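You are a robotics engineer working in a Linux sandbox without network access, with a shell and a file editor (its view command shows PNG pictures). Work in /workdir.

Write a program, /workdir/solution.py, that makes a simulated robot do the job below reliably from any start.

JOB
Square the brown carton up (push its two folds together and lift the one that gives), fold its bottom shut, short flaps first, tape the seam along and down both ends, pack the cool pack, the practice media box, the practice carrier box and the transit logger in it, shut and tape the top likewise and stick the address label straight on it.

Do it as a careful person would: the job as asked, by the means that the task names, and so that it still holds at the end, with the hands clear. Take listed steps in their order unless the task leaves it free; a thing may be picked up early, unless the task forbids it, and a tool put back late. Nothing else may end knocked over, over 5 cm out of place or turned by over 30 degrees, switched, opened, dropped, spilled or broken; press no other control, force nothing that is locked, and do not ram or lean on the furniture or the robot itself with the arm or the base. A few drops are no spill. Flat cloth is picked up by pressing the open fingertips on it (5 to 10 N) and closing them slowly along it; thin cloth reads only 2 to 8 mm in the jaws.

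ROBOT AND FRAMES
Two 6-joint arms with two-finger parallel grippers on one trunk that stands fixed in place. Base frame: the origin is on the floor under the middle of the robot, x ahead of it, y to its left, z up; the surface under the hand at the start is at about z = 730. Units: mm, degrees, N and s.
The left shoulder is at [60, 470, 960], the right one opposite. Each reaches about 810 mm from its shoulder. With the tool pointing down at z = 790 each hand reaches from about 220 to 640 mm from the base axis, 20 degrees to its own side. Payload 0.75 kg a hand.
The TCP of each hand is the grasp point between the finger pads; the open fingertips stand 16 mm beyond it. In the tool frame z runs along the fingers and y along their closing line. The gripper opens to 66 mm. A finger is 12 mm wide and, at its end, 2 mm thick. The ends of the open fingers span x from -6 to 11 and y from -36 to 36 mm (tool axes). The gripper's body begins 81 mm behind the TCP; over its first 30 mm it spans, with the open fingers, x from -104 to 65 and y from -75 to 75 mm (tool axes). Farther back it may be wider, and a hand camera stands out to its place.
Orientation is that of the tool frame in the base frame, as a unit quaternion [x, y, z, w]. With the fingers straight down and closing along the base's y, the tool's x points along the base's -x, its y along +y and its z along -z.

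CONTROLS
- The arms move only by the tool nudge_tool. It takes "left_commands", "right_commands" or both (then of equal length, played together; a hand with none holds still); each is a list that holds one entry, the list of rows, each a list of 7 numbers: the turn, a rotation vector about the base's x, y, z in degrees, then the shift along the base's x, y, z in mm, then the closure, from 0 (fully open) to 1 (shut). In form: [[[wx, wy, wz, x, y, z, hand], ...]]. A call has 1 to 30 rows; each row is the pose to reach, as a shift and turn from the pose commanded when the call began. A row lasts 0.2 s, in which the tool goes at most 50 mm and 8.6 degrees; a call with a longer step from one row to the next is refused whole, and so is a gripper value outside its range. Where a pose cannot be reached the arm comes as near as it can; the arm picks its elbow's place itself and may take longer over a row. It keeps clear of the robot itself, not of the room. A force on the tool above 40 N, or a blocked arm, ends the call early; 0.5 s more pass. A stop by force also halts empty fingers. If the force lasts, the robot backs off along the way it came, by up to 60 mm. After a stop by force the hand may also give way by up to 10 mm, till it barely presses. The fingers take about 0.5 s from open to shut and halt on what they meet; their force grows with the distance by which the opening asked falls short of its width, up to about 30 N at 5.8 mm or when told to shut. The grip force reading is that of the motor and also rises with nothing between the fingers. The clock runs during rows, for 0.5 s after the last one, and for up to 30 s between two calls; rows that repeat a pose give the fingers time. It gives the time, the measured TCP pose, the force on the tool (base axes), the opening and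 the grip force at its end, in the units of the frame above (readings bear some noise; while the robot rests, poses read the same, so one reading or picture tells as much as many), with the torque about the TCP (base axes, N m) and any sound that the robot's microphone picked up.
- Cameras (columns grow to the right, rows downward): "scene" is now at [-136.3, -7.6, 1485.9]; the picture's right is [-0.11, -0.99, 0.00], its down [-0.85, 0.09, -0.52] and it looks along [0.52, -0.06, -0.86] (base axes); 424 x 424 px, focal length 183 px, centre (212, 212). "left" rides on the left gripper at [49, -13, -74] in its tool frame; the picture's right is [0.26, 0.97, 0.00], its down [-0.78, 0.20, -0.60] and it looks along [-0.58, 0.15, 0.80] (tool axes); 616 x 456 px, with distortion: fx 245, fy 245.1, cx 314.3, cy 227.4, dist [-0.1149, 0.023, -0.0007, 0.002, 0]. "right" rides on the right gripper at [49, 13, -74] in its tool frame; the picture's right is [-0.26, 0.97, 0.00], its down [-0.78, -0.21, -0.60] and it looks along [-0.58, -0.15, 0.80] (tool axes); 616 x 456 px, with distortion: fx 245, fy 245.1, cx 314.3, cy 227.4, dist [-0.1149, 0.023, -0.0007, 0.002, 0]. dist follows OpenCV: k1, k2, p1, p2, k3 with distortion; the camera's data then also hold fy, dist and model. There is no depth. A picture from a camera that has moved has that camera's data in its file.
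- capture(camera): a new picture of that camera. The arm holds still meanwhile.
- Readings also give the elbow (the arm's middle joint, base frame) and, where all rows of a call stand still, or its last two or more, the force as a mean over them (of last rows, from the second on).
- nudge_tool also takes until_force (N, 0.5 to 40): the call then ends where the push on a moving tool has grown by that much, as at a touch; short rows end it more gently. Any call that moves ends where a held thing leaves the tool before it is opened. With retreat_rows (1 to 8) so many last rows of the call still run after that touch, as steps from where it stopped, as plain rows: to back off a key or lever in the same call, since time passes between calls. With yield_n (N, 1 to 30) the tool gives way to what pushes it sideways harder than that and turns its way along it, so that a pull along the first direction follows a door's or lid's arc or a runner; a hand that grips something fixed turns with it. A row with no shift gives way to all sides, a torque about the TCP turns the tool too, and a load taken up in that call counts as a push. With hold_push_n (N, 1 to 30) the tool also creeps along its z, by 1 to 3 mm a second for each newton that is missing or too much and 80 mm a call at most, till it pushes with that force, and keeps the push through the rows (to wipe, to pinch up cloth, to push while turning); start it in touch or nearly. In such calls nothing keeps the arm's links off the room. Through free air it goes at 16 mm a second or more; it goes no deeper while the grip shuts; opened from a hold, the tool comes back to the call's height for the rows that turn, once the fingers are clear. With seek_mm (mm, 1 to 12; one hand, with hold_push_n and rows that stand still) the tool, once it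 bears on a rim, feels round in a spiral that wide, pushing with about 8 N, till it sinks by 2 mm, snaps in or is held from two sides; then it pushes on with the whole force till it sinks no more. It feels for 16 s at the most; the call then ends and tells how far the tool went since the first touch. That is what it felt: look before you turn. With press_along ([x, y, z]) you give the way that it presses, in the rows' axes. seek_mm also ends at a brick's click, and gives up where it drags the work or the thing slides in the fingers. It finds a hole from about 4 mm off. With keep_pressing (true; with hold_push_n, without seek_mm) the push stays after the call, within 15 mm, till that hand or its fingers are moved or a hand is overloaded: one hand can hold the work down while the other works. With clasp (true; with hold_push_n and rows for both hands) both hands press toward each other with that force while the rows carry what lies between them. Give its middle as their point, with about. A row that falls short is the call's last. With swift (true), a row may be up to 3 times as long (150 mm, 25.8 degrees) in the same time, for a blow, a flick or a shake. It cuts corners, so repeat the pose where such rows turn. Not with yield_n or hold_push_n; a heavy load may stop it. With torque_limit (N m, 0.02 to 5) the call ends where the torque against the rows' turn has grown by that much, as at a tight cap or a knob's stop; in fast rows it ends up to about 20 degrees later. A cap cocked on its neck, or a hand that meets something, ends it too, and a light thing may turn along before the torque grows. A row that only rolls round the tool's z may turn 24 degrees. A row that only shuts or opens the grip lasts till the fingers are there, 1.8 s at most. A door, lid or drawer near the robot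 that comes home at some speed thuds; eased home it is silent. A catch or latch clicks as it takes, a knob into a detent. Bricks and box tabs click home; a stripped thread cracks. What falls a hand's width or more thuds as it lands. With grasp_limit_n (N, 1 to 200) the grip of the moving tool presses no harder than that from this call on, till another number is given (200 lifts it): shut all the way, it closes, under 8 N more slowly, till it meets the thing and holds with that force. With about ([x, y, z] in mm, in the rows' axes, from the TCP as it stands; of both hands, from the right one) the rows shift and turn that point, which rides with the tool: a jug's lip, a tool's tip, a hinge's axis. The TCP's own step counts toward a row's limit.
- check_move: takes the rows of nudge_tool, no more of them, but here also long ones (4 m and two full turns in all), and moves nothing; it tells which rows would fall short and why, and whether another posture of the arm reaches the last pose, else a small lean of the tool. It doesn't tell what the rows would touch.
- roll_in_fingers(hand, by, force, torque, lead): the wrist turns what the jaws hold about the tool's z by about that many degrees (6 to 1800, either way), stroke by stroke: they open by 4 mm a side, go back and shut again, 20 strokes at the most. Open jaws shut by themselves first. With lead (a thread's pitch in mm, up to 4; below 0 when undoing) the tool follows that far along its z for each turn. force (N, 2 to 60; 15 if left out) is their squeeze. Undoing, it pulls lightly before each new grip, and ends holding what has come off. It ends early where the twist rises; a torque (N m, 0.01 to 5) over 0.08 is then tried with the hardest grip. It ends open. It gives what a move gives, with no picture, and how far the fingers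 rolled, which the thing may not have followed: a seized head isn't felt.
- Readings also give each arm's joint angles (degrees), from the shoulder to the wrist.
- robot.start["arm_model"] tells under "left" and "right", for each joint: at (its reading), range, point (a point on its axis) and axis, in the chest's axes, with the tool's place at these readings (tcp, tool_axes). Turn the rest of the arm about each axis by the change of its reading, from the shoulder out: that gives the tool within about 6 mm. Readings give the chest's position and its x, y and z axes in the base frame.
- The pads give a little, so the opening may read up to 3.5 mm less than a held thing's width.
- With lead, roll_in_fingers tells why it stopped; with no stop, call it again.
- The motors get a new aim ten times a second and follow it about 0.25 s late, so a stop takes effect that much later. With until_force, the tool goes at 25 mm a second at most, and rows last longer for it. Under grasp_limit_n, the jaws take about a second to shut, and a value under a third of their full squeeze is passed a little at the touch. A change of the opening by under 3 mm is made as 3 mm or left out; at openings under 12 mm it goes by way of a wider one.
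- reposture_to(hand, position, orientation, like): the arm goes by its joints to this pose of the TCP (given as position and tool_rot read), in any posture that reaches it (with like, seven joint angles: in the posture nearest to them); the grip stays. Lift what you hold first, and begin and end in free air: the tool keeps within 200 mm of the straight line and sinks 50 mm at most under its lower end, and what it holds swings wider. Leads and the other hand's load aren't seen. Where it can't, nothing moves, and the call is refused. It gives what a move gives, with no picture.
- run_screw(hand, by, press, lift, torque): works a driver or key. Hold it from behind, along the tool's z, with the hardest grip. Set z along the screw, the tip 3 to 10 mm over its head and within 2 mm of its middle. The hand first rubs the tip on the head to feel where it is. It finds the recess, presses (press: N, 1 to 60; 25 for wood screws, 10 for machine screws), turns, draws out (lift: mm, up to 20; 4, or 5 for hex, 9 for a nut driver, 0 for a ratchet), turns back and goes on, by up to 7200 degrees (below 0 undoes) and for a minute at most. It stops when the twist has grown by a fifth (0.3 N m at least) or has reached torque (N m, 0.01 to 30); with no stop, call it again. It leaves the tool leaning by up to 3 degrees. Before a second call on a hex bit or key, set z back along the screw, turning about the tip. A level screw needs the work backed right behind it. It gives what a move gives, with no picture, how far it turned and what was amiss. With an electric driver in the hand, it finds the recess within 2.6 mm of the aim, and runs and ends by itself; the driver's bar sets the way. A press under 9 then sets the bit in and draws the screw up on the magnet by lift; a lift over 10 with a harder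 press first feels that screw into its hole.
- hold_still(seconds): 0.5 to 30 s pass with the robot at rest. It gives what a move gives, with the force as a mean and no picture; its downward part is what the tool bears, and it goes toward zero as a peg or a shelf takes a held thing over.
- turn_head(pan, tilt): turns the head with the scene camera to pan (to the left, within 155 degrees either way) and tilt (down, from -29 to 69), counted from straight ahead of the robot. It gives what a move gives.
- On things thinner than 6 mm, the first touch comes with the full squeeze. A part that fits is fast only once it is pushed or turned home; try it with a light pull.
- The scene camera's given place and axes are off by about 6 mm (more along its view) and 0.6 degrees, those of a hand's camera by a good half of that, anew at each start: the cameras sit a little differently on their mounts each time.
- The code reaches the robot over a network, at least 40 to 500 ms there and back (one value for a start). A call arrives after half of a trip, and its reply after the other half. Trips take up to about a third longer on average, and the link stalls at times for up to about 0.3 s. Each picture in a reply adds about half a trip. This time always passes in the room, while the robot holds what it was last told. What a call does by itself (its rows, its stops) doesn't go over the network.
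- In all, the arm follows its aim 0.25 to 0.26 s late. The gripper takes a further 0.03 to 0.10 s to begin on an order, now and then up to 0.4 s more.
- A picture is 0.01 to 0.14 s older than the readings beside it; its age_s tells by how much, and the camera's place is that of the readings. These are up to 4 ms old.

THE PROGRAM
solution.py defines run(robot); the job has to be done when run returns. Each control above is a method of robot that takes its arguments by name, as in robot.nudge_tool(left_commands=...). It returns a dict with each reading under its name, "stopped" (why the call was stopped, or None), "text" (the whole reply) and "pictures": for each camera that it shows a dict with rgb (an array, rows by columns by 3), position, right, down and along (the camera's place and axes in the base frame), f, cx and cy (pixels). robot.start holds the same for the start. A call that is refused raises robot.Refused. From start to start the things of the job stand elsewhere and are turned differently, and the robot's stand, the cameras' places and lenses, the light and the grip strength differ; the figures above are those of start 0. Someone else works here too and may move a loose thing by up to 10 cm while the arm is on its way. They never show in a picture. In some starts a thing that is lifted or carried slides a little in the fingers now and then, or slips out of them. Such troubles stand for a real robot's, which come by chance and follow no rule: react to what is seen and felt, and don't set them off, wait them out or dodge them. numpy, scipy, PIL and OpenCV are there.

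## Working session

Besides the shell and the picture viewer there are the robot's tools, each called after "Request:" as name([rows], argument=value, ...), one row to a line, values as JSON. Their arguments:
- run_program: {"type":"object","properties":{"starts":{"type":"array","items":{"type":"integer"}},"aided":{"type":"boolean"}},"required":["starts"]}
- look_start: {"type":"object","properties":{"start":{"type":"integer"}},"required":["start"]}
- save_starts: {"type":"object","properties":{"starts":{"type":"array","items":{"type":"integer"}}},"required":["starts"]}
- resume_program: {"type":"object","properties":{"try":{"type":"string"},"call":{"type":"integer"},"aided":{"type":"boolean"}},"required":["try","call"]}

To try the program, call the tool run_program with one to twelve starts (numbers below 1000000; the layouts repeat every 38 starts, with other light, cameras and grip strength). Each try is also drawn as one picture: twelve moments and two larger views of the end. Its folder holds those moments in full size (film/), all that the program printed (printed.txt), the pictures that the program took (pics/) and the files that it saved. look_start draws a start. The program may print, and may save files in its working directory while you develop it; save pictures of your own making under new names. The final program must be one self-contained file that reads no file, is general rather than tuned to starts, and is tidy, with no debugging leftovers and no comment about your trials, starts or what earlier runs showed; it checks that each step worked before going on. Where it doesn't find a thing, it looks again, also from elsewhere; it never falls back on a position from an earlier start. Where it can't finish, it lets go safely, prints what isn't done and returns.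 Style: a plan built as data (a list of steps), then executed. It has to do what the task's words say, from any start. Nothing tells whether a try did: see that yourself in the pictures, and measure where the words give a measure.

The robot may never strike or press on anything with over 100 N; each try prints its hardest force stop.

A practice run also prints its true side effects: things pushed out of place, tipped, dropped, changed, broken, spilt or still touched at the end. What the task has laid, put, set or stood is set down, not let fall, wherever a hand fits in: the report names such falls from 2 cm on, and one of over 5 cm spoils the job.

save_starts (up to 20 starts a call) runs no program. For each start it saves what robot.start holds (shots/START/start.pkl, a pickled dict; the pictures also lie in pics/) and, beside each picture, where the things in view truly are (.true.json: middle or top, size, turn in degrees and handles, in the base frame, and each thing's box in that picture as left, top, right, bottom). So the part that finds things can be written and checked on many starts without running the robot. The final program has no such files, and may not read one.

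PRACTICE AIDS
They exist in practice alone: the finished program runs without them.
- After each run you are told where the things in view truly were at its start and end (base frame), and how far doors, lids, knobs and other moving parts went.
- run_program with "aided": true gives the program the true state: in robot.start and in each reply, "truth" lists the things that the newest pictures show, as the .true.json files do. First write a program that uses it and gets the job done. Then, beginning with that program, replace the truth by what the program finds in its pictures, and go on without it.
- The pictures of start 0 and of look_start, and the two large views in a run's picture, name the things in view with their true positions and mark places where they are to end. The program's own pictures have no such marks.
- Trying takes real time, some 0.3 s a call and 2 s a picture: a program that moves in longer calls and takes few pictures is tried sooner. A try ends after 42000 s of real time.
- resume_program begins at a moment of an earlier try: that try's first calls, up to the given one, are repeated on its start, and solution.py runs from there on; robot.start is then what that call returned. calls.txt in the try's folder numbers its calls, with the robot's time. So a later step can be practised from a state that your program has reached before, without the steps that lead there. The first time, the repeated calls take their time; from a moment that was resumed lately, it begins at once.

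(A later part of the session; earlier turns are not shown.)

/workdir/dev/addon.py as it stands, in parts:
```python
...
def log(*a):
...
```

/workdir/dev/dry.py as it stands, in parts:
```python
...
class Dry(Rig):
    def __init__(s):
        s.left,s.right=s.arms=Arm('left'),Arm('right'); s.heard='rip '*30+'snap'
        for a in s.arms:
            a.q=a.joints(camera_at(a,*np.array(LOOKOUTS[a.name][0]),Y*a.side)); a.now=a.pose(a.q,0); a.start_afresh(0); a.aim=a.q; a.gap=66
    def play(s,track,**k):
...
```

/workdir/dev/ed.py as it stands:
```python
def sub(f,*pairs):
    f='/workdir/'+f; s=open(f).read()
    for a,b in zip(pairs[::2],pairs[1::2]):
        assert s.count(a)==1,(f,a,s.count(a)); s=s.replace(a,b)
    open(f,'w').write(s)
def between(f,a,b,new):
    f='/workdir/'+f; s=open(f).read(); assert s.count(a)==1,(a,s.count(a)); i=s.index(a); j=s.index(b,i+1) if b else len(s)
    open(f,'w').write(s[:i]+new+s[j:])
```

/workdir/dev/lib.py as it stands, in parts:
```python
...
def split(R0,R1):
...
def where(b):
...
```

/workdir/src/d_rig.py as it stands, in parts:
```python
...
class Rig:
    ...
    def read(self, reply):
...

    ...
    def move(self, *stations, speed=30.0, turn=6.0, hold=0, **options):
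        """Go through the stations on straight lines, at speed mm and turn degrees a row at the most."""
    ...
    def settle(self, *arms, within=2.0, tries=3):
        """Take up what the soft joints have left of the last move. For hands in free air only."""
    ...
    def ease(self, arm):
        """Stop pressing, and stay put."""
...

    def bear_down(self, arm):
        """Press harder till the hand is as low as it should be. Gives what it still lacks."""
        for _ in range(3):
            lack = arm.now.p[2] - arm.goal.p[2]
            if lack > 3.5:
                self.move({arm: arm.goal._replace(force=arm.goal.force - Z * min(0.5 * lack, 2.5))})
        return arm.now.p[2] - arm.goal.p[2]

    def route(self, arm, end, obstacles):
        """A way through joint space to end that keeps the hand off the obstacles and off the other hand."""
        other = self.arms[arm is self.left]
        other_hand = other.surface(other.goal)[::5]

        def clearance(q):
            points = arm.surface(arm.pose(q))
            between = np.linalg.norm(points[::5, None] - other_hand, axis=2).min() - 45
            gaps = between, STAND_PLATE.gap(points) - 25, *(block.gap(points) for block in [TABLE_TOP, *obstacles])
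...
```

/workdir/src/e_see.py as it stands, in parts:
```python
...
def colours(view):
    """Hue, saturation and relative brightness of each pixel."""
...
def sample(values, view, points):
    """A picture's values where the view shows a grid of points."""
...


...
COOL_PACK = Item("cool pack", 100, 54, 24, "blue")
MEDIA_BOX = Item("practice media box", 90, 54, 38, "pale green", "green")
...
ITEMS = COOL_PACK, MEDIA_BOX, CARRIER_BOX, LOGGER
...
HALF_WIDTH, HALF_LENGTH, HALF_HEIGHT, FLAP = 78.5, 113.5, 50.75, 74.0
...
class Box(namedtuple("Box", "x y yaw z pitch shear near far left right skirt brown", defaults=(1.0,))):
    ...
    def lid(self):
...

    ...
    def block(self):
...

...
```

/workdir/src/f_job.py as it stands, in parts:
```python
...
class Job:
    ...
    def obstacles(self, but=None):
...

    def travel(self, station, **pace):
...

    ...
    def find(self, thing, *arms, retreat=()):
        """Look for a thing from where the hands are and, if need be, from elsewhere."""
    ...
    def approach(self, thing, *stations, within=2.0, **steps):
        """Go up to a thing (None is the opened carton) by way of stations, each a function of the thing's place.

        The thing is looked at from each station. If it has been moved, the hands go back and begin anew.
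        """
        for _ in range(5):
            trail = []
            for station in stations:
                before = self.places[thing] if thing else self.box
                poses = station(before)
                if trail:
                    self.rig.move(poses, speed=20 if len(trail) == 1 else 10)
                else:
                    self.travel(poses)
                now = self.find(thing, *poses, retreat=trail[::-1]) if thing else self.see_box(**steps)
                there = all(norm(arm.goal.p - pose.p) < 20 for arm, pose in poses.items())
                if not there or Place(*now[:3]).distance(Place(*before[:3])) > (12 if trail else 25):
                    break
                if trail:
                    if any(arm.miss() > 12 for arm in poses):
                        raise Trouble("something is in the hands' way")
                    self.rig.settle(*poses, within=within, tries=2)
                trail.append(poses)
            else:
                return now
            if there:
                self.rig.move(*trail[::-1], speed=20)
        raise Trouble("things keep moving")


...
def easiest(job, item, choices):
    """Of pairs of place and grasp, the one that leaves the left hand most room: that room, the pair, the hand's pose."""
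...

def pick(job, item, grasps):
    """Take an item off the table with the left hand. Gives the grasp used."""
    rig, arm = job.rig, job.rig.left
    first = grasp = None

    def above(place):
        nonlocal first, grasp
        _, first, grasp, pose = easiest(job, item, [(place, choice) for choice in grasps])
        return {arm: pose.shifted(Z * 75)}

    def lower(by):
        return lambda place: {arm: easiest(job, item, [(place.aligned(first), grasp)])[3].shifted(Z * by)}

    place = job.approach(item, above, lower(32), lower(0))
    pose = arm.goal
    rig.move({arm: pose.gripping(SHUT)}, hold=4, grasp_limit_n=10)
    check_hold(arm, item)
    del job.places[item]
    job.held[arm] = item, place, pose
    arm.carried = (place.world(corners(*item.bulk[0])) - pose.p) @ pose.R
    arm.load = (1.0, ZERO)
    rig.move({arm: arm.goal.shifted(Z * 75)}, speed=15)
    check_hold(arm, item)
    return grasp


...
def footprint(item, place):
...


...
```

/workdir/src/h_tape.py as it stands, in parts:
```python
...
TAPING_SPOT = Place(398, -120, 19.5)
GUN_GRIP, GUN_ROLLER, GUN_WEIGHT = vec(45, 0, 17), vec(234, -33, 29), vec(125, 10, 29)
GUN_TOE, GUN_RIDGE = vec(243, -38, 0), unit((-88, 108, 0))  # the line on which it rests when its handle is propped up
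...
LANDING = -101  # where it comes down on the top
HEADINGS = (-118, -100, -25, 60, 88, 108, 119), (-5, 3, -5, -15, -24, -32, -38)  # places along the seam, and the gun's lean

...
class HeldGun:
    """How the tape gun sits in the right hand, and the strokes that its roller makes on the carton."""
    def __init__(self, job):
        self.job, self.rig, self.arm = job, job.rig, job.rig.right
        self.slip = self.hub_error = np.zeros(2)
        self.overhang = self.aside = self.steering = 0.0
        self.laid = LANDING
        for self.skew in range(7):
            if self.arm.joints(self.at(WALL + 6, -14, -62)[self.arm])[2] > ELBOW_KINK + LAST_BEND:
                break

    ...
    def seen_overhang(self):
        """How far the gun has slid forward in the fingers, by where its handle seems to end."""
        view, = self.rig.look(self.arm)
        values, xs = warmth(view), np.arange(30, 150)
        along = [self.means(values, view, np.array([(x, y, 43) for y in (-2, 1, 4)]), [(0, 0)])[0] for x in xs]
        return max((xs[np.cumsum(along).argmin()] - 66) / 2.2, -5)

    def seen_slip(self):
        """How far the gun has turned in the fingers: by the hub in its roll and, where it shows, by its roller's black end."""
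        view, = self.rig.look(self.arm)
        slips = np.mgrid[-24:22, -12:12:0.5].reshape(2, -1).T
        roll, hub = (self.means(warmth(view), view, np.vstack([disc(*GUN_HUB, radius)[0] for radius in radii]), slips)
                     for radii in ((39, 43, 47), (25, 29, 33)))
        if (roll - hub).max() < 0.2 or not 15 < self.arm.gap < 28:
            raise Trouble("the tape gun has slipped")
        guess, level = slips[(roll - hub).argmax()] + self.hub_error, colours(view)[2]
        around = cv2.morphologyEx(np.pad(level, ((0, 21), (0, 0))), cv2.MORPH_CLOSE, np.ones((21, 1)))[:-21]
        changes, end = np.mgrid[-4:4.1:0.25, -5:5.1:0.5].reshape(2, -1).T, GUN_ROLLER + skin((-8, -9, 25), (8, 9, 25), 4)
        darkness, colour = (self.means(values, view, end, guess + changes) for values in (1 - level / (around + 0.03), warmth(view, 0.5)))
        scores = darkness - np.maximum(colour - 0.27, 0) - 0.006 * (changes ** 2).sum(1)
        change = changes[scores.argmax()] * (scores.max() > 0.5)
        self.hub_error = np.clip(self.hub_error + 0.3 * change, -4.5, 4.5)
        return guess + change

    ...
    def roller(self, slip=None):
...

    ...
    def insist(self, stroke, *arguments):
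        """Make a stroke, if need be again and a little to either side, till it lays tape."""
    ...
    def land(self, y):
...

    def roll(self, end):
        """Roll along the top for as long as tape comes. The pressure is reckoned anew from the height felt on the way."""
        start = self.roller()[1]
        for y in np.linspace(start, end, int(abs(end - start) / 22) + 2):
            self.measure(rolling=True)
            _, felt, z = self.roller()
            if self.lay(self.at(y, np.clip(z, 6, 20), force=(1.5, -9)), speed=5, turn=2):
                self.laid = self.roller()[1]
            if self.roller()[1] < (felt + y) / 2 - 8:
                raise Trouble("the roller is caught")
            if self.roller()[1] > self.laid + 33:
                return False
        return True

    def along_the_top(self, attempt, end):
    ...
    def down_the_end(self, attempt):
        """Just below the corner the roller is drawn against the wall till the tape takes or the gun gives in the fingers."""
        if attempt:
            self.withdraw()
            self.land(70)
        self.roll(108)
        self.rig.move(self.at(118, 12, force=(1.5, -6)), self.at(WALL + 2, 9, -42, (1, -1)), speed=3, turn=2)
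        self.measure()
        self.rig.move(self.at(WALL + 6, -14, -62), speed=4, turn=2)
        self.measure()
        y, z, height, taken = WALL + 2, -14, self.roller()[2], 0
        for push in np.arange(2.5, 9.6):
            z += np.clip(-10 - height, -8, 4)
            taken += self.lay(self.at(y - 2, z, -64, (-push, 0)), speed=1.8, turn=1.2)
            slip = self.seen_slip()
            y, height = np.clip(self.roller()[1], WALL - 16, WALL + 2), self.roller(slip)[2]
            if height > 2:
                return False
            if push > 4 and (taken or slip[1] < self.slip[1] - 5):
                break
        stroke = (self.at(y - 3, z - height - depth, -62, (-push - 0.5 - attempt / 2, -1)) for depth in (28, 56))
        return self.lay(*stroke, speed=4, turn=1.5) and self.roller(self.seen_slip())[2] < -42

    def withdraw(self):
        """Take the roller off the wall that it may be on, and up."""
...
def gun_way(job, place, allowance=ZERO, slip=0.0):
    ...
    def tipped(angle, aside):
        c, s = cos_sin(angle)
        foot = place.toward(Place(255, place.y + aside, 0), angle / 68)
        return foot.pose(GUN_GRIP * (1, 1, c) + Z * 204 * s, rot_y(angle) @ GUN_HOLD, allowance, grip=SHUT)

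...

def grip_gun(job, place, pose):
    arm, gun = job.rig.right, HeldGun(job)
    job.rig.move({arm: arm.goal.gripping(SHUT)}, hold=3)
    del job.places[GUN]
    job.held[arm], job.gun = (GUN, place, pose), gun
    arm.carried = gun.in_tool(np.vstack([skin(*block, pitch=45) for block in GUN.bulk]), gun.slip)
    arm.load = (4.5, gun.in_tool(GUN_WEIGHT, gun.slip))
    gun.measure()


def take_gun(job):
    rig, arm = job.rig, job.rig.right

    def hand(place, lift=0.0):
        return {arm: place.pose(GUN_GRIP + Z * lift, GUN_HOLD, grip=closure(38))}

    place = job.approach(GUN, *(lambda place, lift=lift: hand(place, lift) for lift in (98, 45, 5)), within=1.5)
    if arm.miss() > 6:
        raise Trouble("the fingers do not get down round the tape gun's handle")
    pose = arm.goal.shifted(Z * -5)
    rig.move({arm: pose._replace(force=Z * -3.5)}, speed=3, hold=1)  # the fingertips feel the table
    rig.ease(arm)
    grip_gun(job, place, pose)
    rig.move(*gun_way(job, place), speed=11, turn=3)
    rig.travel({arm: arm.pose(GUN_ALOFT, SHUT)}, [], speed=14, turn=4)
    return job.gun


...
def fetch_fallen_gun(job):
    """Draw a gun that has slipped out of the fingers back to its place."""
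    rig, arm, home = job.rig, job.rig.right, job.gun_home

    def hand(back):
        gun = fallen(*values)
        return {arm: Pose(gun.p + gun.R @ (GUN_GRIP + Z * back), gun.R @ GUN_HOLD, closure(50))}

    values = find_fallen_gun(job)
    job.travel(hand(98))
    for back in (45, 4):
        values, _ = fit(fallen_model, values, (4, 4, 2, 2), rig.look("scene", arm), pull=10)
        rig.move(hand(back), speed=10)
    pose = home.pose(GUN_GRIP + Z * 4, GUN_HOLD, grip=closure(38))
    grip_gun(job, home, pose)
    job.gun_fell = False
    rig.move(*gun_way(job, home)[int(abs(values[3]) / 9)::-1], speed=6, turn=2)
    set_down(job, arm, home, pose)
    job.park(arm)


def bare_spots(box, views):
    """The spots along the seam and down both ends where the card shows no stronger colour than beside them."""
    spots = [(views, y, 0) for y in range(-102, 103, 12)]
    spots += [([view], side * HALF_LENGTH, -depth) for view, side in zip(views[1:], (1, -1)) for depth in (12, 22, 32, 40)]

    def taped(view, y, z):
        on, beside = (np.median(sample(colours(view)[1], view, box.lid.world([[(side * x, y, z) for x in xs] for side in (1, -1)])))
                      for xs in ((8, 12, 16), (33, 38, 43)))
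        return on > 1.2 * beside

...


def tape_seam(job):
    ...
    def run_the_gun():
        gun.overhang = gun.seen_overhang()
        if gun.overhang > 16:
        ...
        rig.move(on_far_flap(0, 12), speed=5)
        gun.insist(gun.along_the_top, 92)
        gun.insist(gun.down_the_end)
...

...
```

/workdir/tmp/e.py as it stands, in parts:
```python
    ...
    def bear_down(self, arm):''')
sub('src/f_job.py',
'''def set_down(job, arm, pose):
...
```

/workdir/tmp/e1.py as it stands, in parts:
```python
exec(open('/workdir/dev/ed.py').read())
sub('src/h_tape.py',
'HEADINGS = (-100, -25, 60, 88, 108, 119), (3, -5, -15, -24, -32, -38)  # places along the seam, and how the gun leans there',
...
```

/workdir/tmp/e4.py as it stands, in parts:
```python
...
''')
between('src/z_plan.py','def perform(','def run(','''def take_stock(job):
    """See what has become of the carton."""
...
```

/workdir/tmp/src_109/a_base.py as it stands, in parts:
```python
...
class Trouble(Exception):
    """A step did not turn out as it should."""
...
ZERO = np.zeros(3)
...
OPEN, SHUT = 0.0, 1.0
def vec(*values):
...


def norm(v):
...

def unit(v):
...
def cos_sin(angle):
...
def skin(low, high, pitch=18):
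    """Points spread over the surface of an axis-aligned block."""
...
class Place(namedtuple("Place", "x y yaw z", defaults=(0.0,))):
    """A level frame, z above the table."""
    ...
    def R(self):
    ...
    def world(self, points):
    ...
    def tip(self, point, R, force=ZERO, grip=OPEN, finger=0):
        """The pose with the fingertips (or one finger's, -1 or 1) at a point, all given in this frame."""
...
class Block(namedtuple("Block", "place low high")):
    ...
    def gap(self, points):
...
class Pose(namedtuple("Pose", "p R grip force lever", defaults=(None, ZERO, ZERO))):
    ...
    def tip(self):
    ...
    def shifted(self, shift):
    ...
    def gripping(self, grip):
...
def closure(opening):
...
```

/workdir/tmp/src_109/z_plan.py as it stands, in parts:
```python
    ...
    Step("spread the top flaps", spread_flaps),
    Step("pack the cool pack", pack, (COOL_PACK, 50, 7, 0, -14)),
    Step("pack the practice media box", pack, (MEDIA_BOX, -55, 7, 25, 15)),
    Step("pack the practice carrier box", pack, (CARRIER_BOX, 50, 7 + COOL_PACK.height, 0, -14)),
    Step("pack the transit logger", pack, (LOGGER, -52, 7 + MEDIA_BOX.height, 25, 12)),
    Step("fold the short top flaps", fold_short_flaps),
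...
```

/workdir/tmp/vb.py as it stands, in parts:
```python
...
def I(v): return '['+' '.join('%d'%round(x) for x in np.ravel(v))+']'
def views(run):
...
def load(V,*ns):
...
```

```bash
cd /workdir && cp -r src tmp/src113 && cat > tmp/edit.py <<'E'
exec(open('/workdir/dev/ed.py').read())
sub('src/h_tape.py',
"vec(45, 0, 17), vec(234","vec(41, 0, 17), vec(234",
"argmin()] - 66) / 2.2","argmin()] - 71) / 2.2",
"Z * 204 * s","Z * 208 * s",
"(-118, -100, -25, 60, 88, 108, 119), (-5, 3, -5, -15, -24, -32, -38)","(-118, -100, -25, 60, 108, 119), (-5, 3, -5, -11, -20, -36)",
"self.slip = self.hub_error = np.zeros(2)","self.slip = self.hub_slip = self.hub_error = np.zeros(2)",
"""        guess, level = slips[(roll - hub).argmax()] + self.hub_error, colours(view)[2]
""","""        leap = np.clip(np.linalg.norm(slips - self.hub_slip, axis=1), 4, 18)
        self.hub_slip = slips[(roll - hub - 0.007 * leap).argmax()]
        guess, level = self.hub_slip + self.hub_error, colours(view)[2]
""",
"np.clip(z, 6, 20), force=(1.5, -9))","np.clip(z, 2, 20), force=(1.5, -self.pressure))",
"        self.laid = LANDING\n","        self.laid, self.pressure = LANDING, 9.0\n",
"""            if self.roller()[1] > self.laid + 33:
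                return False
""","""            if self.roller()[1] > self.laid + 33:
                self.pressure = min(self.pressure + 1, 11)
                return False
""",
"""            self.withdraw()
            self.land(70)
        self.roll(108)
""","""            self.withdraw()
            self.land(70)
            self.roll(108)
""",
"gun.insist(gun.along_the_top, 92)","gun.insist(gun.along_the_top, 108)",
"""    arm, gun = job.rig.right, HeldGun(job)
    job.rig.move({arm: arm.goal.gripping(SHUT)}, hold=3)
""","""    arm, gun = job.rig.right, HeldGun(job)
""",
"def grip_gun(job, place, pose):","def note_gun_held(job, place, pose):",
"""    rig.move({arm: pose._replace(force=Z * -3.5)}, speed=3, hold=1)  # the fingertips feel the table
    rig.ease(arm)
    grip_gun(job, place, pose)
""","""    for _ in range(3):
        rig.move({arm: pose._replace(force=Z * -3.5)}, speed=3, hold=1)  # the fingertips feel the table
        rig.ease(arm)
        rig.move({arm: arm.goal.gripping(SHUT)}, hold=3)
        if arm.gap < 21.3:
            break
        rig.move({arm: arm.goal.gripping(pose.grip)}, hold=2)  # a finger stands on the gun's plate
        pose = pose.shifted(place.R @ X * -5)
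        rig.move({arm: arm.goal.shifted(Z * 8)}, {arm: pose.shifted(Z * 12)}, speed=5)
        rig.settle(arm, tries=2)
    else:
        raise Trouble("the tape gun's handle is not squarely in the fingers")
    note_gun_held(job, place, pose)
""",
"""    grip_gun(job, home, pose)
""","""    rig.move({arm: arm.goal.gripping(SHUT)}, hold=3)
    note_gun_held(job, home, pose)
""")
sub('src/f_job.py',
"""        for _ in range(5):
            trail = []""","""        for leeway in range(0, 15, 3):
            trail = []""",
"> (12 if trail else 25):","> (12 if trail else 25) + leeway:",
'''def pick(job, item, grasps):''','''def draw_apart(job, item, grasps):
    """If no finger would get between an item and its neighbour, draw it away with the fingertips on its top."""
    rig, arm = job.rig, job.rig.left
    for other in set(ITEMS) & set(job.places) - {item}:
        with contextlib.suppress(Trouble):
            job.find(other, arm)
    start, blocks = job.find(item, arm), job.obstacles(but=item)

    def room(place):
        flanks = place.world(skin((-30, -item.width / 2, 5), (30, item.width / 2, 5)))
        return min(16, *(min(block.gap(flanks), block.gap(footprint(item, place)) + 12) for block in blocks))

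    def hand(place, lift=0.0, force=ZERO):
        pose = easiest(job, item, [(start, grasp) for grasp in grasps])[3]
        return {arm: place.tip(Z * (item.height + lift), place.R.T @ pose.R, force, closure(20))}

    shifts = [way * vec(*cos_sin(angle), 0) for way in (18, 28) for angle in range(0, 360, 30)]
    shift, end = max(((shift, Place(*start.world(shift)[:2], start.yaw)) for shift in shifts), key=lambda pair: room(pair[1]))
    if room(start) < min(9, room(end) - 4):
        job.travel(hand(start, 60))
        rig.move(hand(start, 15), speed=15)
        rig.move(hand(start, force=Z * -3), hand(end, force=unit(shift) - Z * 3), speed=5)
        rig.move(hand(end, 60), speed=15)
        job.places[item] = end


def pick(job, item, grasps):''',
"""    place = job.approach(item, above, lower(32), lower(0))
""","""    if job.attempt:
        draw_apart(job, item, grasps)
    place = job.approach(item, above, lower(32), lower(0))
""")
sub('src/z_plan.py',
"(COOL_PACK, 50, 7, 0, -14))","(COOL_PACK, 50, 7, 0, -14), tries=5)",
"(MEDIA_BOX, -55, 7, 25, 15))","(MEDIA_BOX, -55, 7, 25, 15), tries=5)",
"COOL_PACK.height, 0, -14))","COOL_PACK.height, 0, -14), tries=5)",
"MEDIA_BOX.height, 25, 12))","MEDIA_BOX.height, 25, 12), tries=5)")
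E
python3 tmp/edit.py && cat dev/dry_more.py && grep -n "grip_gun" dev/*.py src/*.py; timeout 550 python3 dev/dry.py "[3,18]" "1:9" 2>&1 | tail -40 | cut -c1-150
```

```text
import os
d=eval(os.environ.get('D','0,0,0')); TAPING_SPOT=Place(TAPING_SPOT.x+d[0],TAPING_SPOT.y+d[1],TAPING_SPOT.yaw+d[2])

bare_spots=lambda *a:[]

see_label=lambda j:[0,0]
fit=lambda *a,**k:(None,0)

if os.environ.get('LAB'):
    def prep(job): job.box=Box(*TAPING_SPOT[:3],ON_BOTTOM,0,0,90,90,90,90,ON_BOTTOM); [job.places.pop(t) for t in (FLAT,*ITEMS)]
    PLAN[1:-3]=[Step('prep',prep)]
def _m(s,**k): s.slip=(float(os.environ.get('SLIP',0)),0)
HeldGun.measure=_m
HeldGun.seen_slip=lambda s:(s.slip[0],-5)
HeldGun.lay=lambda s,*a,**k:s.rig.move(*a,**k) or True
if os.environ.get('DBG'):
    _r=Dry.route
    def route(s,arm,end,ob):
        w=_r(s,arm,end,ob)
        if len(arm.carried)>20:
            print(); print([np.round(q) for q in w])
            for q in np.linspace(w[0],w[-1],8): P=arm.surface(arm.pose(q)); print(np.round(arm.pose(q).p),round(np.degrees(np.arccos(-arm.pose(q).R[2,2])))+4,[round(b.gap(P)) for b in [STAND_PLATE,TABLE_TOP,*ob] if b.gap(P)<90],round(ob[-1].gap(P)),end='; ')
        return w
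    Dry.route=route
HeldGun.seen_overhang=lambda s:3
_at=HeldGun.roller
3 tape the bottom the tape gun's handle is not squarely in the fingers
3 264; 18 tape the bottom the tape gun's handle is not squarely in the fingers
18 247; 
fold_far_flap:345 l elbow 3:36 n1
fold_far_flap:346 l elbow 3:41 n1
fold_far_flap:348 l elbow 3:48 n1
fold_far_flap:353 l elbow 3:49 n1
fold_near_flap:380 l elbow 3:44 n1
inspect:249 l elbow 3:46 n1
buckle:59 r tape 18:2 n1
buckle:63 r tape 18:2 n1
square_up:154 r elbow 18:40 n1
square_up:155 r elbow 18:42 n1
stand_up:190 r tape 18:3 n1
take_gun:223 r box 18:3 n1
take_gun:216 r box 18:3 n1
take_gun:217 r box 18:6 n1
take_gun:218 r box 18:6 n1
take_gun:221 r box 18:6 n1
```

```bash
cd /workdir && cat > tmp/edit.py <<'E'
exec(open('/workdir/dev/ed.py').read())
sub('src/f_job.py',"""    for other in set(ITEMS) & set(job.places) - {item}:
""","""    for other in [other for other in ITEMS if other in job.places and other is not item]:
""")
sub('dev/dry.py',"a.gap=66","a.gap=20")
E
python3 tmp/edit.py; timeout 550 python3 dev/dry.py "[3,18]" "1:9" 2>&1 | tail -40 | cut -c1-150 | grep -v "fold_\|buckle\|square_up"
```

```text
3 426; 18 411; 
inspect:249 l elbow 3:46 n1
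take_gun:228 r level 3:-44 18:-44 n2
take_gun:229 r level 18:-56 3:-52 n2
put_gun_back:242 r level 18:-57 3:-53 n2
put_gun_back:242 r margin 3:1 18:3 n2
put_gun_back:244 r margin 3:3 n1
put_gun_back:244 r level 3:-44 18:-44 n2
turn_over:229 r tape 3:2 18:2 n2
turn_over:232 r tape 3:2 18:2 n2
stand_up:190 r tape 18:3 n1
set_down:208 r box 18:4 n1
set_down:211 r box 18:5 n1
set_down:215 r box 18:5 n1
inspect:249 r box 18:7 n1
```

```bash
cd /workdir && cat > tmp/bs.py <<'E'
exec(open('tmp/vb.py').read())
import os
for d in sorted(glob.glob('runs/109_start*')+glob.glob('runs/113_start*')+glob.glob('runs/107_start*')):
    r=d[5:]; V=views(r); L=open(d+'/log.txt').read().split('\n')
    import re
    for i,l in enumerate(L):
        if l.startswith('  bare'):
            j=i
            while not re.match(r'\d+ \d+ t inspect',L[j]): j-=1
            n=int(L[j].split()[0]); vs=load(V,n+1,n+2,n+3)
            nxt=[k for k in V if k>n+3]
            if not nxt: continue
            box=V[nxt[0]].box
            def ratio(view,y,z):
                on, beside = (np.median(sample(colours(view)[1], view, box.lid.world([[(side * x, y, z) for x in xs] for side in (1, -1)]))) for xs in ((8, 12, 16), (33, 38, 43)))
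                return on/beside
            ys=(-106,-98,-78,78,90,98,106)
            R=np.array([[ratio(v,y,0) for y in ys] for v in vs])
            near=np.where(np.array(ys)>0,R[1],R[2])
            if near.min()<1.3 or len(l)>9: print(r,n,l[7:50],'near',I(near*10),'scene',I(R[0]*10),'far',I(10*np.where(np.array(ys)>0,R[2],R[1])))
E
timeout 560 python3 tmp/bs.py
```

```text
107_start52 742 [(113.5, -40)] near [16 19 18 20 20 21 18] scene [18 18 18 22 22 22 20] far [21 22 22 18 18 20 29]
107_start56 754 [] near [21 19 19 21 21 22 13] scene [21 21 20 22 22 23 19] far [26 23 21 18 18 19 28]
107_start8 329 [] near [21 19 19 15 15 15 10] scene [20 19 18 20 22 22 18] far [47 24 24 20 20 23 30]
107_start92 333 [] near [17 20 19 20 21 21 13] scene [16 15 16 21 21 22 19] far [23 22 21 19 20 22 28]
109_start119 726 [(-113.5, -32), (-113.5, -40)] near [21 20 18 22 22 22 24] scene [21 17 17 22 22 23 21] far [97 37 23 21 23 39 98]
109_start128 330 [] near [10 18 16 21 21 22 15] scene [17 16 16 22 22 22 18] far [23 22 21 17 18 18 22]
109_start56 305 [] near [17 19 19 21 21 22 11] scene [21 20 20 22 22 22 18] far [24 22 22 19 20 21 24]
109_start56 899 [] near [21 19 20 21 21 22 12] scene [22 21 21 21 22 23 19] far [23 22 22 19 19 21 30]
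109_start78 393 [] near [17 19 19 20 20 21 13] scene [16 14 14 20 20 20 17] far [22 21 20 17 19 22 30]
109_start86 329 [(113.5, -40)] near [21 20 20 21 21 21 17] scene [20 18 18 22 22 22 20] far [32 24 21 21 22 25 30]
113_start119 320 [(90, 0), (102, 0), (113.5, -12)] near [21 20 20 13 10 10 9] scene [18 15 14 12 10 10 11] far [57 34 24 11 10 10 6]
113_start119 469 [(90, 0)] near [20 20 21 13 10 10 10] scene [17 15 14 12 10 10 11] far [60 33 25 11 10 16 23]
113_start119 616 [(90, 0)] near [20 20 21 13 10 10 10] scene [16 14 14 12 10 10 10] far [56 33 24 11 11 17 19]
113_start119 747 [(90, 0)] near [20 20 21 14 10 10 10] scene [15 14 14 12 10 10 10] far [55 35 24 11 11 17 19]
113_start56 345 [(113.5, -40)] near [17 19 19 20 21 21 11] scene [21 20 19 22 22 22 18] far [25 22 22 19 20 21 26]
113_start56 479 [] near [18 19 18 20 20 21 11] scene [22 20 20 22 22 23 18] far [24 22 22 19 20 21 26]
113_start56 835 [] near [20 20 20 21 22 23 11] scene [21 20 20 23 22 24 19] far [19 21 21 21 22 23 30]
```

```bash
cd /workdir && cat > tmp/edit.py <<'E'
exec(open('/workdir/dev/ed.py').read())
sub('src/h_tape.py',"""    spots = [(views, y, 0) for y in range(-102, 103, 12)]
    spots += [([view], side * HALF_LENGTH, -depth) for view, side in zip(views[1:], (1, -1)) for depth in (12, 22, 32, 40)]
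""","""    scene, ends = views[0], dict(zip((1, -1), views[1:]))
    spots = [([scene, ends[np.sign(y)]], y, 0) for y in range(-102, 103, 12)]
    spots += [([ends[side]], side * HALF_LENGTH, -depth) for side in ends for depth in (12, 22, 32, 40)]
""")
E
python3 tmp/edit.py; python3 src/mk.py dev; cat src/mk.py
```

```text
"""mk.py final | mk.py dev [LAST=n] [TRIES=n] [WATCH=a,b] [CK=runs/NNN_startS/ckI.pkl] [FIRST=name] [EXTRA=file]"""
import sys,glob,base64,zlib,pickle
s=''.join(open(f).read() for f in sorted(glob.glob('/workdir/src/[a-z]_*.py')))
if sys.argv[1]=='dev':
    o=dict(a.split('=') for a in sys.argv[2:]); st=None
    if 'CK' in o: raw=open(o['CK'],'rb').read(); st=base64.b64encode(zlib.compress(raw)); print('resume',pickle.loads(raw)[:2])
    s+=open('/workdir/dev/addon.py').read()+f"LAST={o.get('LAST',99)}; TRIES={o.get('TRIES',9)}; WATCH={o.get('WATCH','').split(',')}; FIRST={o.get('FIRST')!r}; STATE={st!r}\n"
    if 'EXTRA' in o: s+=open(o['EXTRA']).read()
compile(s,'s','exec'); open('/workdir/solution.py','w').write(s)
```

Request:
run_program(starts=[169,119,167,168,152,153,154,156,157,160,162,170], aided=true)

```text
start 169: the program ran to its end; ended at 1263 s after 790 calls; force stops 0; side effects: none; picture: runs/114_start169/film.png
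truly, at the start (base frame, mm): brown carton middle [389.0, -73.0, 732.0], turned -81.0 degrees; cool pack middle [428.0, 172.0, 742.0], turned 39.0 degrees; brown carton inside top [345.0, -80.0, 808.0], turned -81.0 degrees; practice media box middle [403.0, 315.0, 749.0], turned 99.0 degrees; practice carrier box middle [548.0, 163.0, 743.0], turned 98.0 degrees; transit logger middle [291.0, 179.0, 739.0], turned -119.0 degrees; address label middle [357.0, -603.0, 806.0], turned -87.0 degrees; brown carton back wall middle [412.0, -221.0, 741.0], turned to 178.0 degrees (shut 90.0, open 0.0); brown carton back top flap middle [500.0, -207.0, 741.0], turned to 0.0 degrees (shut 90.0, open 0.0); brown carton back bottom flap middle [324.0, -235.0, 741.0], turned to 0.0 degrees (shut 90.0, open 0.0); blue tape gun middle [491.0, -424.0, 759.0], turned 5.0 degrees; brown carton front top flap middle [477.0, -59.0, 732.0], turned to 0.0 degrees (shut 90.0, open 0.0); brown carton left wall middle [383.0, -38.0, 738.0], turned to 2.0 degrees (shut 90.0, open 0.0); brown carton front bottom flap middle [301.0, -87.0, 732.0], turned to 0.0 degrees (shut 90.0, open 0.0); brown carton left top flap middle [467.0, -25.0, 738.0], turned to 0.0 degrees (shut 90.0, open 0.0); brown carton left bottom flap middle [299.0, -52.0, 738.0], turned to 0.0 degrees (shut 90.0, open 0.0)
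truly, at the end (base frame, mm): brown carton middle [478.0, -90.0, 782.0], turned -72.0 degrees; address label middle [396.0, -125.0, 835.0], turned 18.0 degrees; label feeder middle [383.0, -602.0, 767.0], turned -87.0 degrees; blue tape gun middle [492.0, -426.0, 759.0], turned 5.0 degrees; brown carton right top flap middle [428.0, -184.0, 829.0], turned to 90.0 degrees (shut 90.0, open 0.0); brown carton right wall middle [440.0, -221.0, 782.0], turned to 89.5 degrees (shut 90.0, open 0.0); brown carton back top flap middle [368.0, -127.0, 833.0], turned to 90.3 degrees (shut 90.0, open 0.0); brown carton back wall middle [332.0, -139.0, 782.0], turned to 90.5 degrees (shut 90.0, open 0.0); brown carton front top flap middle [441.0, -102.0, 833.0], turned to 90.3 degrees (shut 90.0, open 0.0); brown carton left wall middle [370.0, -8.0, 782.0], turned to 89.5 degrees (shut 90.0, open 0.0); brown carton left top flap middle [382.0, -44.0, 829.0], turned to 90.0 degrees (shut 90.0, open 0.0)
truly, parts that move: brown carton back wall turns from 90 (shut) to 0 (open) degrees: 178 at the start, 45 to 178 on the way, 90.5 at the end; brown carton back top flap turns from 90 (shut) to 0 (open) degrees: 0 at the start, -32.9 to 90.3 on the way, 90.3 at the end; brown carton back bottom flap turns from 90 (shut) to 0 (open) degrees: 0 at the start, 0 to 90.3 on the way, 90 at the end; brown carton front top flap turns from 90 (shut) to 0 (open) degrees: 0 at the start, -42.1 to 90.3 on the way, 90.3 at the end; brown carton left wall turns from 90 (shut) to 0 (open) degrees: 2 at the start, 2 to 135 on the way, 89.5 at the end; brown carton front bottom flap turns from 90 (shut) to 0 (open) degrees: 0 at the start, 0 to 90.3 on the way, 90 at the end; brown carton left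 top flap turns from 90 (shut) to 0 (open) degrees: 0 at the start, 0 to 115.7 on the way, 90 at the end; brown carton left bottom flap turns from 90 (shut) to 0 (open) degrees: 0 at the start, 0 to 108.8 on the way, 89.7 at the end

start 119: the program ran to its end; ended at 1941 s after 1253 calls; force stops 0; side effects: none; picture: runs/114_start119/film.png
truly, at the start (base frame, mm): brown carton middle [395.0, 20.0, 732.0], turned -128.0 degrees; cool pack middle [336.0, 263.0, 742.0], turned 77.0 degrees; brown carton inside top [360.0, 47.0, 808.0], turned -128.0 degrees; practice media box middle [299.0, 378.0, 749.0], turned -179.0 degrees; practice carrier box middle [446.0, 400.0, 743.0], turned 143.0 degrees; transit logger middle [549.0, 200.0, 739.0], turned 53.0 degrees; address label middle [340.0, -515.0, 806.0], turned -71.0 degrees; brown carton back wall middle [304.0, -99.0, 741.0], turned to 178.0 degrees (shut 90.0, open 0.0); brown carton left wall middle [417.0, 47.0, 738.0], turned to 2.0 degrees (shut 90.0, open 0.0); brown carton back bottom flap middle [233.0, -45.0, 741.0], turned to 0.0 degrees (shut 90.0, open 0.0); brown carton back top flap middle [374.0, -153.0, 741.0], turned to 0.0 degrees (shut 90.0, open 0.0); brown carton front bottom flap middle [325.0, 74.0, 732.0], turned to 0.0 degrees (shut 90.0, open 0.0); brown carton front top flap middle [466.0, -35.0, 732.0], turned to 0.0 degrees (shut 90.0, open 0.0); brown carton left bottom flap middle [349.0, 99.0, 738.0], turned to 0.0 degrees (shut 90.0, open 0.0); brown carton left top flap middle [484.0, -4.0, 738.0], turned to 0.0 degrees (shut 90.0, open 0.0); blue tape gun middle [441.0, -334.0, 759.0], turned 3.0 degrees
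truly, at the end (base frame, mm): brown carton middle [493.0, -112.0, 782.0], turned -73.0 degrees; address label middle [340.0, -515.0, 806.0], turned -71.0 degrees; blue tape gun middle [454.0, -341.0, 759.0], turned 3.0 degrees; brown carton right top flap middle [441.0, -206.0, 829.0], turned to 90.0 degrees (shut 90.0, open 0.0); brown carton left wall middle [386.0, -29.0, 782.0], turned to 89.5 degrees (shut 90.0, open 0.0); brown carton left top flap middle [398.0, -65.0, 829.0], turned to 90.0 degrees (shut 90.0, open 0.0); brown carton right wall middle [453.0, -243.0, 782.0], turned to 89.5 degrees (shut 90.0, open 0.0); brown carton back top flap middle [383.0, -148.0, 833.0], turned to 90.1 degrees (shut 90.0, open 0.0); brown carton front top flap middle [456.0, -124.0, 833.0], turned to 90.3 degrees (shut 90.0, open 0.0); brown carton back wall middle [346.0, -159.0, 782.0], turned to 90.5 degrees (shut 90.0, open 0.0); label feeder middle [365.0, -506.0, 767.0], turned -71.0 degrees; carton leaflet middle [730.0, 12.0, 863.0], turned -99.0 degrees
truly, parts that move: brown carton back wall turns from 90 (shut) to 0 (open) degrees: 178 at the start, 45 to 178 on the way, 90.5 at the end; brown carton left wall turns from 90 (shut) to 0 (open) degrees: 2 at the start, 2 to 135 on the way, 89.5 at the end; brown carton back bottom flap turns from 90 (shut) to 0 (open) degrees: 0 at the start, 0 to 90.3 on the way, 90 at the end; brown carton back top flap turns from 90 (shut) to 0 (open) degrees: 0 at the start, -31.6 to 90.3 on the way, 90.1 at the end; brown carton front bottom flap turns from 90 (shut) to 0 (open) degrees: 0 at the start, 0 to 90.3 on the way, 90 at the end; brown carton front top flap turns from 90 (shut) to 0 (open) degrees: 0 at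 the start, -41.3 to 90.3 on the way, 90.3 at the end; brown carton left bottom flap turns from 90 (shut) to 0 (open) degrees: 0 at the start, 0 to 108.3 on the way, 89.7 at the end; brown carton left top flap turns from 90 (shut) to 0 (open) degrees: 0 at the start, 0 to 109 on the way, 90 at the end
tape the top: no tape comes off the gun
tape the top: no tape comes off the gun
tape the top: no tape comes off the gun
tape the top: no tape comes off the gun
tape the top: no tape comes off the gun
GAVE UP at 17

start 167: the program ran to its end; ended at 1052 s after 725 calls; force stops 1, the hardest at 40 N; side effects: none; picture: runs/114_start167/film.png
truly, at the start (base frame, mm): cool pack middle [563.0, 246.0, 742.0], turned 115.0 degrees; brown carton inside top [427.0, 1.0, 808.0], turned -105.0 degrees; practice media box middle [370.0, 288.0, 749.0], turned -113.0 degrees; practice carrier box middle [413.0, 179.0, 743.0], turned -146.0 degrees; transit logger middle [265.0, 219.0, 739.0], turned 67.0 degrees; address label middle [375.0, -535.0, 806.0], turned -90.0 degrees; brown carton back bottom flap middle [346.0, -133.0, 741.0], turned to 0.0 degrees (shut 90.0, open 0.0); brown carton back wall middle [432.0, -156.0, 741.0], turned to 178.0 degrees (shut 90.0, open 0.0); brown carton front bottom flap middle [385.0, 12.0, 732.0], turned to 0.0 degrees (shut 90.0, open 0.0); brown carton left bottom flap middle [397.0, 45.0, 738.0], turned to 0.0 degrees (shut 90.0, open 0.0); brown carton back top flap middle [518.0, -178.0, 741.0], turned to 0.0 degrees (shut 90.0, open 0.0); brown carton left wall middle [479.0, 23.0, 738.0], turned to 2.0 degrees (shut 90.0, open 0.0); brown carton front top flap middle [556.0, -34.0, 732.0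], turned to 0.0 degrees (shut 90.0, open 0.0); brown carton left top flap middle [561.0, 1.0, 738.0], turned to 0.0 degrees (shut 90.0, open 0.0); blue tape gun middle [444.0, -391.0, 759.0], turned 10.0 degrees
truly, at the end (base frame, mm): brown carton middle [475.0, -86.0, 782.0], turned -69.0 degrees; address label middle [392.0, -118.0, 835.0], turned 22.0 degrees; label feeder middle [401.0, -535.0, 767.0], turned -90.0 degrees; blue tape gun middle [444.0, -392.0, 759.0], turned 10.0 degrees; brown carton right top flap middle [429.0, -186.0, 829.0], turned to 90.0 degrees (shut 90.0, open 0.0); brown carton right wall middle [444.0, -221.0, 782.0], turned to 87.7 degrees (shut 90.0, open 0.0); brown carton back top flap middle [369.0, -133.0, 833.0], turned to 90.3 degrees (shut 90.0, open 0.0); brown carton back wall middle [333.0, -146.0, 782.0], turned to 92.3 degrees (shut 90.0, open 0.0); brown carton front top flap middle [439.0, -100.0, 833.0], turned to 90.2 degrees (shut 90.0, open 0.0); brown carton left wall middle [364.0, -12.0, 782.0], turned to 87.7 degrees (shut 90.0, open 0.0); brown carton left top flap middle [379.0, -47.0, 829.0], turned to 90.0 degrees (shut 90.0, open 0.0)
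truly, parts that move: brown carton back bottom flap turns from 90 (shut) to 0 (open) degrees: 0 at the start, 0 to 90.3 on the way, 90 at the end; brown carton back wall turns from 90 (shut) to 0 (open) degrees: 178 at the start, 45 to 178 on the way, 92.3 at the end; brown carton front bottom flap turns from 90 (shut) to 0 (open) degrees: 0 at the start, 0 to 90.3 on the way, 90 at the end; brown carton left bottom flap turns from 90 (shut) to 0 (open) degrees: 0 at the start, 0 to 108.4 on the way, 89.7 at the end; brown carton back top flap turns from 90 (shut) to 0 (open) degrees: 0 at the start, -30 to 90.3 on the way, 90.3 at the end; brown carton left wall turns from 90 (shut) to 0 (open) degrees: 2 at the start, 2 to 135 on the way, 87.7 at the end; brown carton front top flap turns from 90 (shut) to 0 (open) degrees: 0 at the start, -42.6 to 90.3 on the way, 90.2 at the end; brown carton left top flap turns from 90 (shut) to 0 (open) degrees: 0 at the start, 0 to 108.8 on the way, 90 at the end
open the flat carton: stopped in row 1 (left hand): the force on the tool passed its limit at 40 N

start 168: the program ran to its end; ended at 1091 s after 694 calls; force stops 0; side effects: none; picture: runs/114_start168/film.png
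truly, at the start (base frame, mm): brown carton middle [370.0, -65.0, 732.0], turned -90.0 degrees; cool pack middle [404.0, 352.0, 742.0], turned 96.0 degrees; brown carton inside top [325.0, -65.0, 808.0], turned -90.0 degrees; practice media box middle [285.0, 332.0, 749.0], turned -175.0 degrees; practice carrier box middle [471.0, 323.0, 743.0], turned -92.0 degrees; transit logger middle [493.0, 140.0, 739.0], turned 63.0 degrees; address label middle [325.0, -585.0, 806.0], turned -90.0 degrees; brown carton back wall middle [370.0, -215.0, 741.0], turned to 178.0 degrees (shut 90.0, open 0.0); brown carton back bottom flap middle [281.0, -215.0, 741.0], turned to 0.0 degrees (shut 90.0, open 0.0); brown carton front bottom flap middle [281.0, -65.0, 732.0], turned to 0.0 degrees (shut 90.0, open 0.0); brown carton left bottom flap middle [285.0, -30.0, 738.0], turned to 0.0 degrees (shut 90.0, open 0.0); brown carton left wall middle [370.0, -30.0, 738.0], turned to 2.0 degrees (shut 90.0, open 0.0); brown carton back top flap middle [459.0, -215.0, 741.0], turned to 0.0 degrees (shut 90.0, open 0.0); brown carton front top flap middle [459.0, -65.0, 732.0], turned to 0.0 degrees (shut 90.0, open 0.0); brown carton left top flap middle [455.0, -30.0, 738.0], turned to 0.0 degrees (shut 90.0, open 0.0); blue tape gun middle [394.0, -441.0, 759.0], turned 10.0 degrees
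truly, at the end (base frame, mm): brown carton middle [473.0, -93.0, 782.0], turned -71.0 degrees; address label middle [385.0, -128.0, 835.0], turned 18.0 degrees; blue tape gun middle [400.0, -442.0, 759.0], turned 10.0 degrees; label feeder middle [351.0, -585.0, 767.0], turned -90.0 degrees; brown carton right top flap middle [425.0, -192.0, 829.0], turned to 90.0 degrees (shut 90.0, open 0.0); brown carton right wall middle [439.0, -227.0, 782.0], turned to 87.5 degrees (shut 90.0, open 0.0); brown carton back top flap middle [367.0, -137.0, 833.0], turned to 90.3 degrees (shut 90.0, open 0.0); brown carton back wall middle [331.0, -150.0, 782.0], turned to 92.5 degrees (shut 90.0, open 0.0); brown carton front top flap middle [437.0, -106.0, 833.0], turned to 90.3 degrees (shut 90.0, open 0.0); brown carton left wall middle [365.0, -16.0, 782.0], turned to 87.5 degrees (shut 90.0, open 0.0); brown carton left top flap middle [379.0, -52.0, 829.0], turned to 90.0 degrees (shut 90.0, open 0.0)
truly, parts that move: brown carton back wall turns from 90 (shut) to 0 (open) degrees: 178 at the start, 45 to 178 on the way, 92.5 at the end; brown carton back bottom flap turns from 90 (shut) to 0 (open) degrees: 0 at the start, -0.4 to 90.3 on the way, 90 at the end; brown carton front bottom flap turns from 90 (shut) to 0 (open) degrees: 0 at the start, -0.2 to 90.3 on the way, 90 at the end; brown carton left bottom flap turns from 90 (shut) to 0 (open) degrees: 0 at the start, 0 to 108.6 on the way, 89.7 at the end; brown carton left wall turns from 90 (shut) to 0 (open) degrees: 2 at the start, 2 to 135 on the way, 87.5 at the end; brown carton back top flap turns from 90 (shut) to 0 (open) degrees: 0 at the start, -31 to 90.3 on the way, 90.3 at the end; brown carton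 front top flap turns from 90 (shut) to 0 (open) degrees: 0 at the start, -41.2 to 90.3 on the way, 90.3 at the end; brown carton left top flap turns from 90 (shut) to 0 (open) degrees: 0 at the start, 0 to 109.5 on the way, 90 at the end

start 152: the program ran to its end; ended at 1106 s after 720 calls; force stops 0; side effects: none; picture: runs/114_start152/film.png
truly, at the start (base frame, mm): cool pack middle [496.0, 266.0, 742.0], turned -81.0 degrees; brown carton inside top [454.0, 56.0, 808.0], turned -122.0 degrees; practice media box middle [362.0, 320.0, 749.0], turned 135.0 degrees; practice carrier box middle [357.0, 445.0, 743.0], turned -161.0 degrees; transit logger middle [515.0, 377.0, 739.0], turned 26.0 degrees; address label middle [343.0, -519.0, 806.0], turned -62.0 degrees; brown carton back bottom flap middle [337.0, -47.0, 741.0], turned to 0.0 degrees (shut 90.0, open 0.0); brown carton back wall middle [412.0, -95.0, 741.0], turned to 178.0 degrees (shut 90.0, open 0.0); brown carton front bottom flap middle [417.0, 79.0, 732.0], turned to 0.0 degrees (shut 90.0, open 0.0); brown carton left bottom flap middle [439.0, 107.0, 738.0], turned to 0.0 degrees (shut 90.0, open 0.0); brown carton back top flap middle [487.0, -142.0, 741.0], turned to 0.0 degrees (shut 90.0, open 0.0); brown carton left wall middle [511.0, 61.0, 738.0], turned to 2.0 degrees (shut 90.0, open 0.0); brown carton front top flap middle [567.0, -16.0, 732.0], turned to 0.0 degrees (shut 90.0, open 0.0); brown carton left top flap middle [583.0, 16.0, 738.0], turned to 0.0 degrees (shut 90.0, open 0.0)
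truly, at the end (base frame, mm): brown carton middle [477.0, -91.0, 782.0], turned -70.0 degrees; address label middle [396.0, -123.0, 835.0], turned 19.0 degrees; label feeder middle [366.0, -507.0, 767.0], turned -62.0 degrees; blue tape gun middle [489.0, -342.0, 759.0], turned 4.0 degrees; brown carton right top flap middle [430.0, -187.0, 829.0], turned to 90.0 degrees (shut 90.0, open 0.0); brown carton right wall middle [443.0, -223.0, 782.0], turned to 89.4 degrees (shut 90.0, open 0.0); brown carton back top flap middle [369.0, -131.0, 833.0], turned to 90.3 degrees (shut 90.0, open 0.0); brown carton back wall middle [333.0, -145.0, 782.0], turned to 90.6 degrees (shut 90.0, open 0.0); brown carton front top flap middle [441.0, -104.0, 833.0], turned to 90.3 degrees (shut 90.0, open 0.0); brown carton left wall middle [366.0, -13.0, 782.0], turned to 89.4 degrees (shut 90.0, open 0.0); brown carton left top flap middle [380.0, -48.0, 829.0], turned to 89.9 degrees (shut 90.0, open 0.0)
truly, parts that move: brown carton back bottom flap turns from 90 (shut) to 0 (open) degrees: 0 at the start, 0 to 90.3 on the way, 90 at the end; brown carton back wall turns from 90 (shut) to 0 (open) degrees: 178 at the start, 45 to 178 on the way, 90.6 at the end; brown carton front bottom flap turns from 90 (shut) to 0 (open) degrees: 0 at the start, 0 to 90.3 on the way, 90 at the end; brown carton left bottom flap turns from 90 (shut) to 0 (open) degrees: 0 at the start, 0 to 108.4 on the way, 89.7 at the end; brown carton back top flap turns from 90 (shut) to 0 (open) degrees: 0 at the start, -30.2 to 90.3 on the way, 90.3 at the end; brown carton left wall turns from 90 (shut) to 0 (open) degrees: 2 at the start, 2 to 135 on the way, 89.4 at the end; brown carton front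 top flap turns from 90 (shut) to 0 (open) degrees: 0 at the start, -41.1 to 90.3 on the way, 90.3 at the end; brown carton left top flap turns from 90 (shut) to 0 (open) degrees: 0 at the start, 0 to 108.8 on the way, 89.9 at the end
pack the transit logger: stopped in row 5 (left hand): the held thing left the tool

start 153: the program ran to its end; ended at 2337 s after 1154 calls; force stops 0; side effects: none; picture: runs/114_start153/film.png
truly, at the start (base frame, mm): brown carton middle [344.0, 5.0, 732.0], turned -74.0 degrees; cool pack middle [331.0, 243.0, 742.0], turned 36.0 degrees; brown carton inside top [301.0, -8.0, 808.0], turned -74.0 degrees; practice media box middle [375.0, 427.0, 749.0], turned 167.0 degrees; practice carrier box middle [465.0, 217.0, 743.0], turned 173.0 degrees; transit logger middle [586.0, 330.0, 739.0], turned -126.0 degrees; address label middle [384.0, -530.0, 806.0], turned -83.0 degrees; brown carton back wall middle [386.0, -139.0, 741.0], turned to 178.0 degrees (shut 90.0, open 0.0); brown carton back bottom flap middle [301.0, -164.0, 741.0], turned to 0.0 degrees (shut 90.0, open 0.0); brown carton left wall middle [334.0, 39.0, 738.0], turned to 2.0 degrees (shut 90.0, open 0.0); brown carton front bottom flap middle [259.0, -20.0, 732.0], turned to 0.0 degrees (shut 90.0, open 0.0); brown carton back top flap middle [472.0, -114.0, 741.0], turned to 0.0 degrees (shut 90.0, open 0.0); brown carton left bottom flap middle [253.0, 15.0, 738.0], turned to 0.0 degrees (shut 90.0, open 0.0); brown carton front top flap middle [429.0, 30.0, 732.0], turned to 0.0 degrees (shut 90.0, open 0.0); brown carton left top flap middle [416.0, 63.0, 738.0], turned to 0.0 degrees (shut 90.0, open 0.0); blue tape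 gun middle [426.0, -329.0, 759.0], turned 20.0 degrees
truly, at the end (base frame, mm): brown carton middle [490.0, -84.0, 782.0], turned -69.0 degrees; address label middle [409.0, -117.0, 835.0], turned 24.0 degrees; label feeder middle [410.0, -527.0, 767.0], turned -83.0 degrees; blue tape gun middle [442.0, -332.0, 759.0], turned 19.0 degrees; brown carton right top flap middle [444.0, -182.0, 829.0], turned to 89.9 degrees (shut 90.0, open 0.0); brown carton right wall middle [458.0, -217.0, 782.0], turned to 88.2 degrees (shut 90.0, open 0.0); brown carton back top flap middle [384.0, -128.0, 833.0], turned to 90.2 degrees (shut 90.0, open 0.0); brown carton back wall middle [348.0, -142.0, 782.0], turned to 91.8 degrees (shut 90.0, open 0.0); brown carton front top flap middle [455.0, -97.0, 833.0], turned to 90.2 degrees (shut 90.0, open 0.0); brown carton left wall middle [380.0, -8.0, 782.0], turned to 88.2 degrees (shut 90.0, open 0.0); brown carton left top flap middle [394.0, -43.0, 829.0], turned to 89.9 degrees (shut 90.0, open 0.0)
truly, parts that move: brown carton back wall turns from 90 (shut) to 0 (open) degrees: 178 at the start, 47.3 to 178 on the way, 91.8 at the end; brown carton back bottom flap turns from 90 (shut) to 0 (open) degrees: 0 at the start, 0 to 90.3 on the way, 90 at the end; brown carton left wall turns from 90 (shut) to 0 (open) degrees: 2 at the start, 2 to 132.7 on the way, 88.2 at the end; brown carton front bottom flap turns from 90 (shut) to 0 (open) degrees: 0 at the start, 0 to 90.3 on the way, 90 at the end; brown carton back top flap turns from 90 (shut) to 0 (open) degrees: 0 at the start, -34.6 to 90.3 on the way, 90.2 at the end; brown carton left bottom flap turns from 90 (shut) to 0 (open) degrees: 0 at the start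, 0 to 108.2 on the way, 89.7 at the end; brown carton front top flap turns from 90 (shut) to 0 (open) degrees: 0 at the start, -39.4 to 90.3 on the way, 90.2 at the end; brown carton left top flap turns from 90 (shut) to 0 (open) degrees: 0 at the start, 0 to 110.7 on the way, 89.9 at the end
open the flat carton: neither fold gave
tape the bottom: no tape comes off the gun
tape the top: no tape comes off the gun
tape the top: no tape comes off the gun
tape the top: no tape comes off the gun
tape the top: no tape comes off the gun

start 154: the program ran to its end; ended at 1186 s after 770 calls; force stops 0; side effects: none; picture: runs/114_start154/film.png
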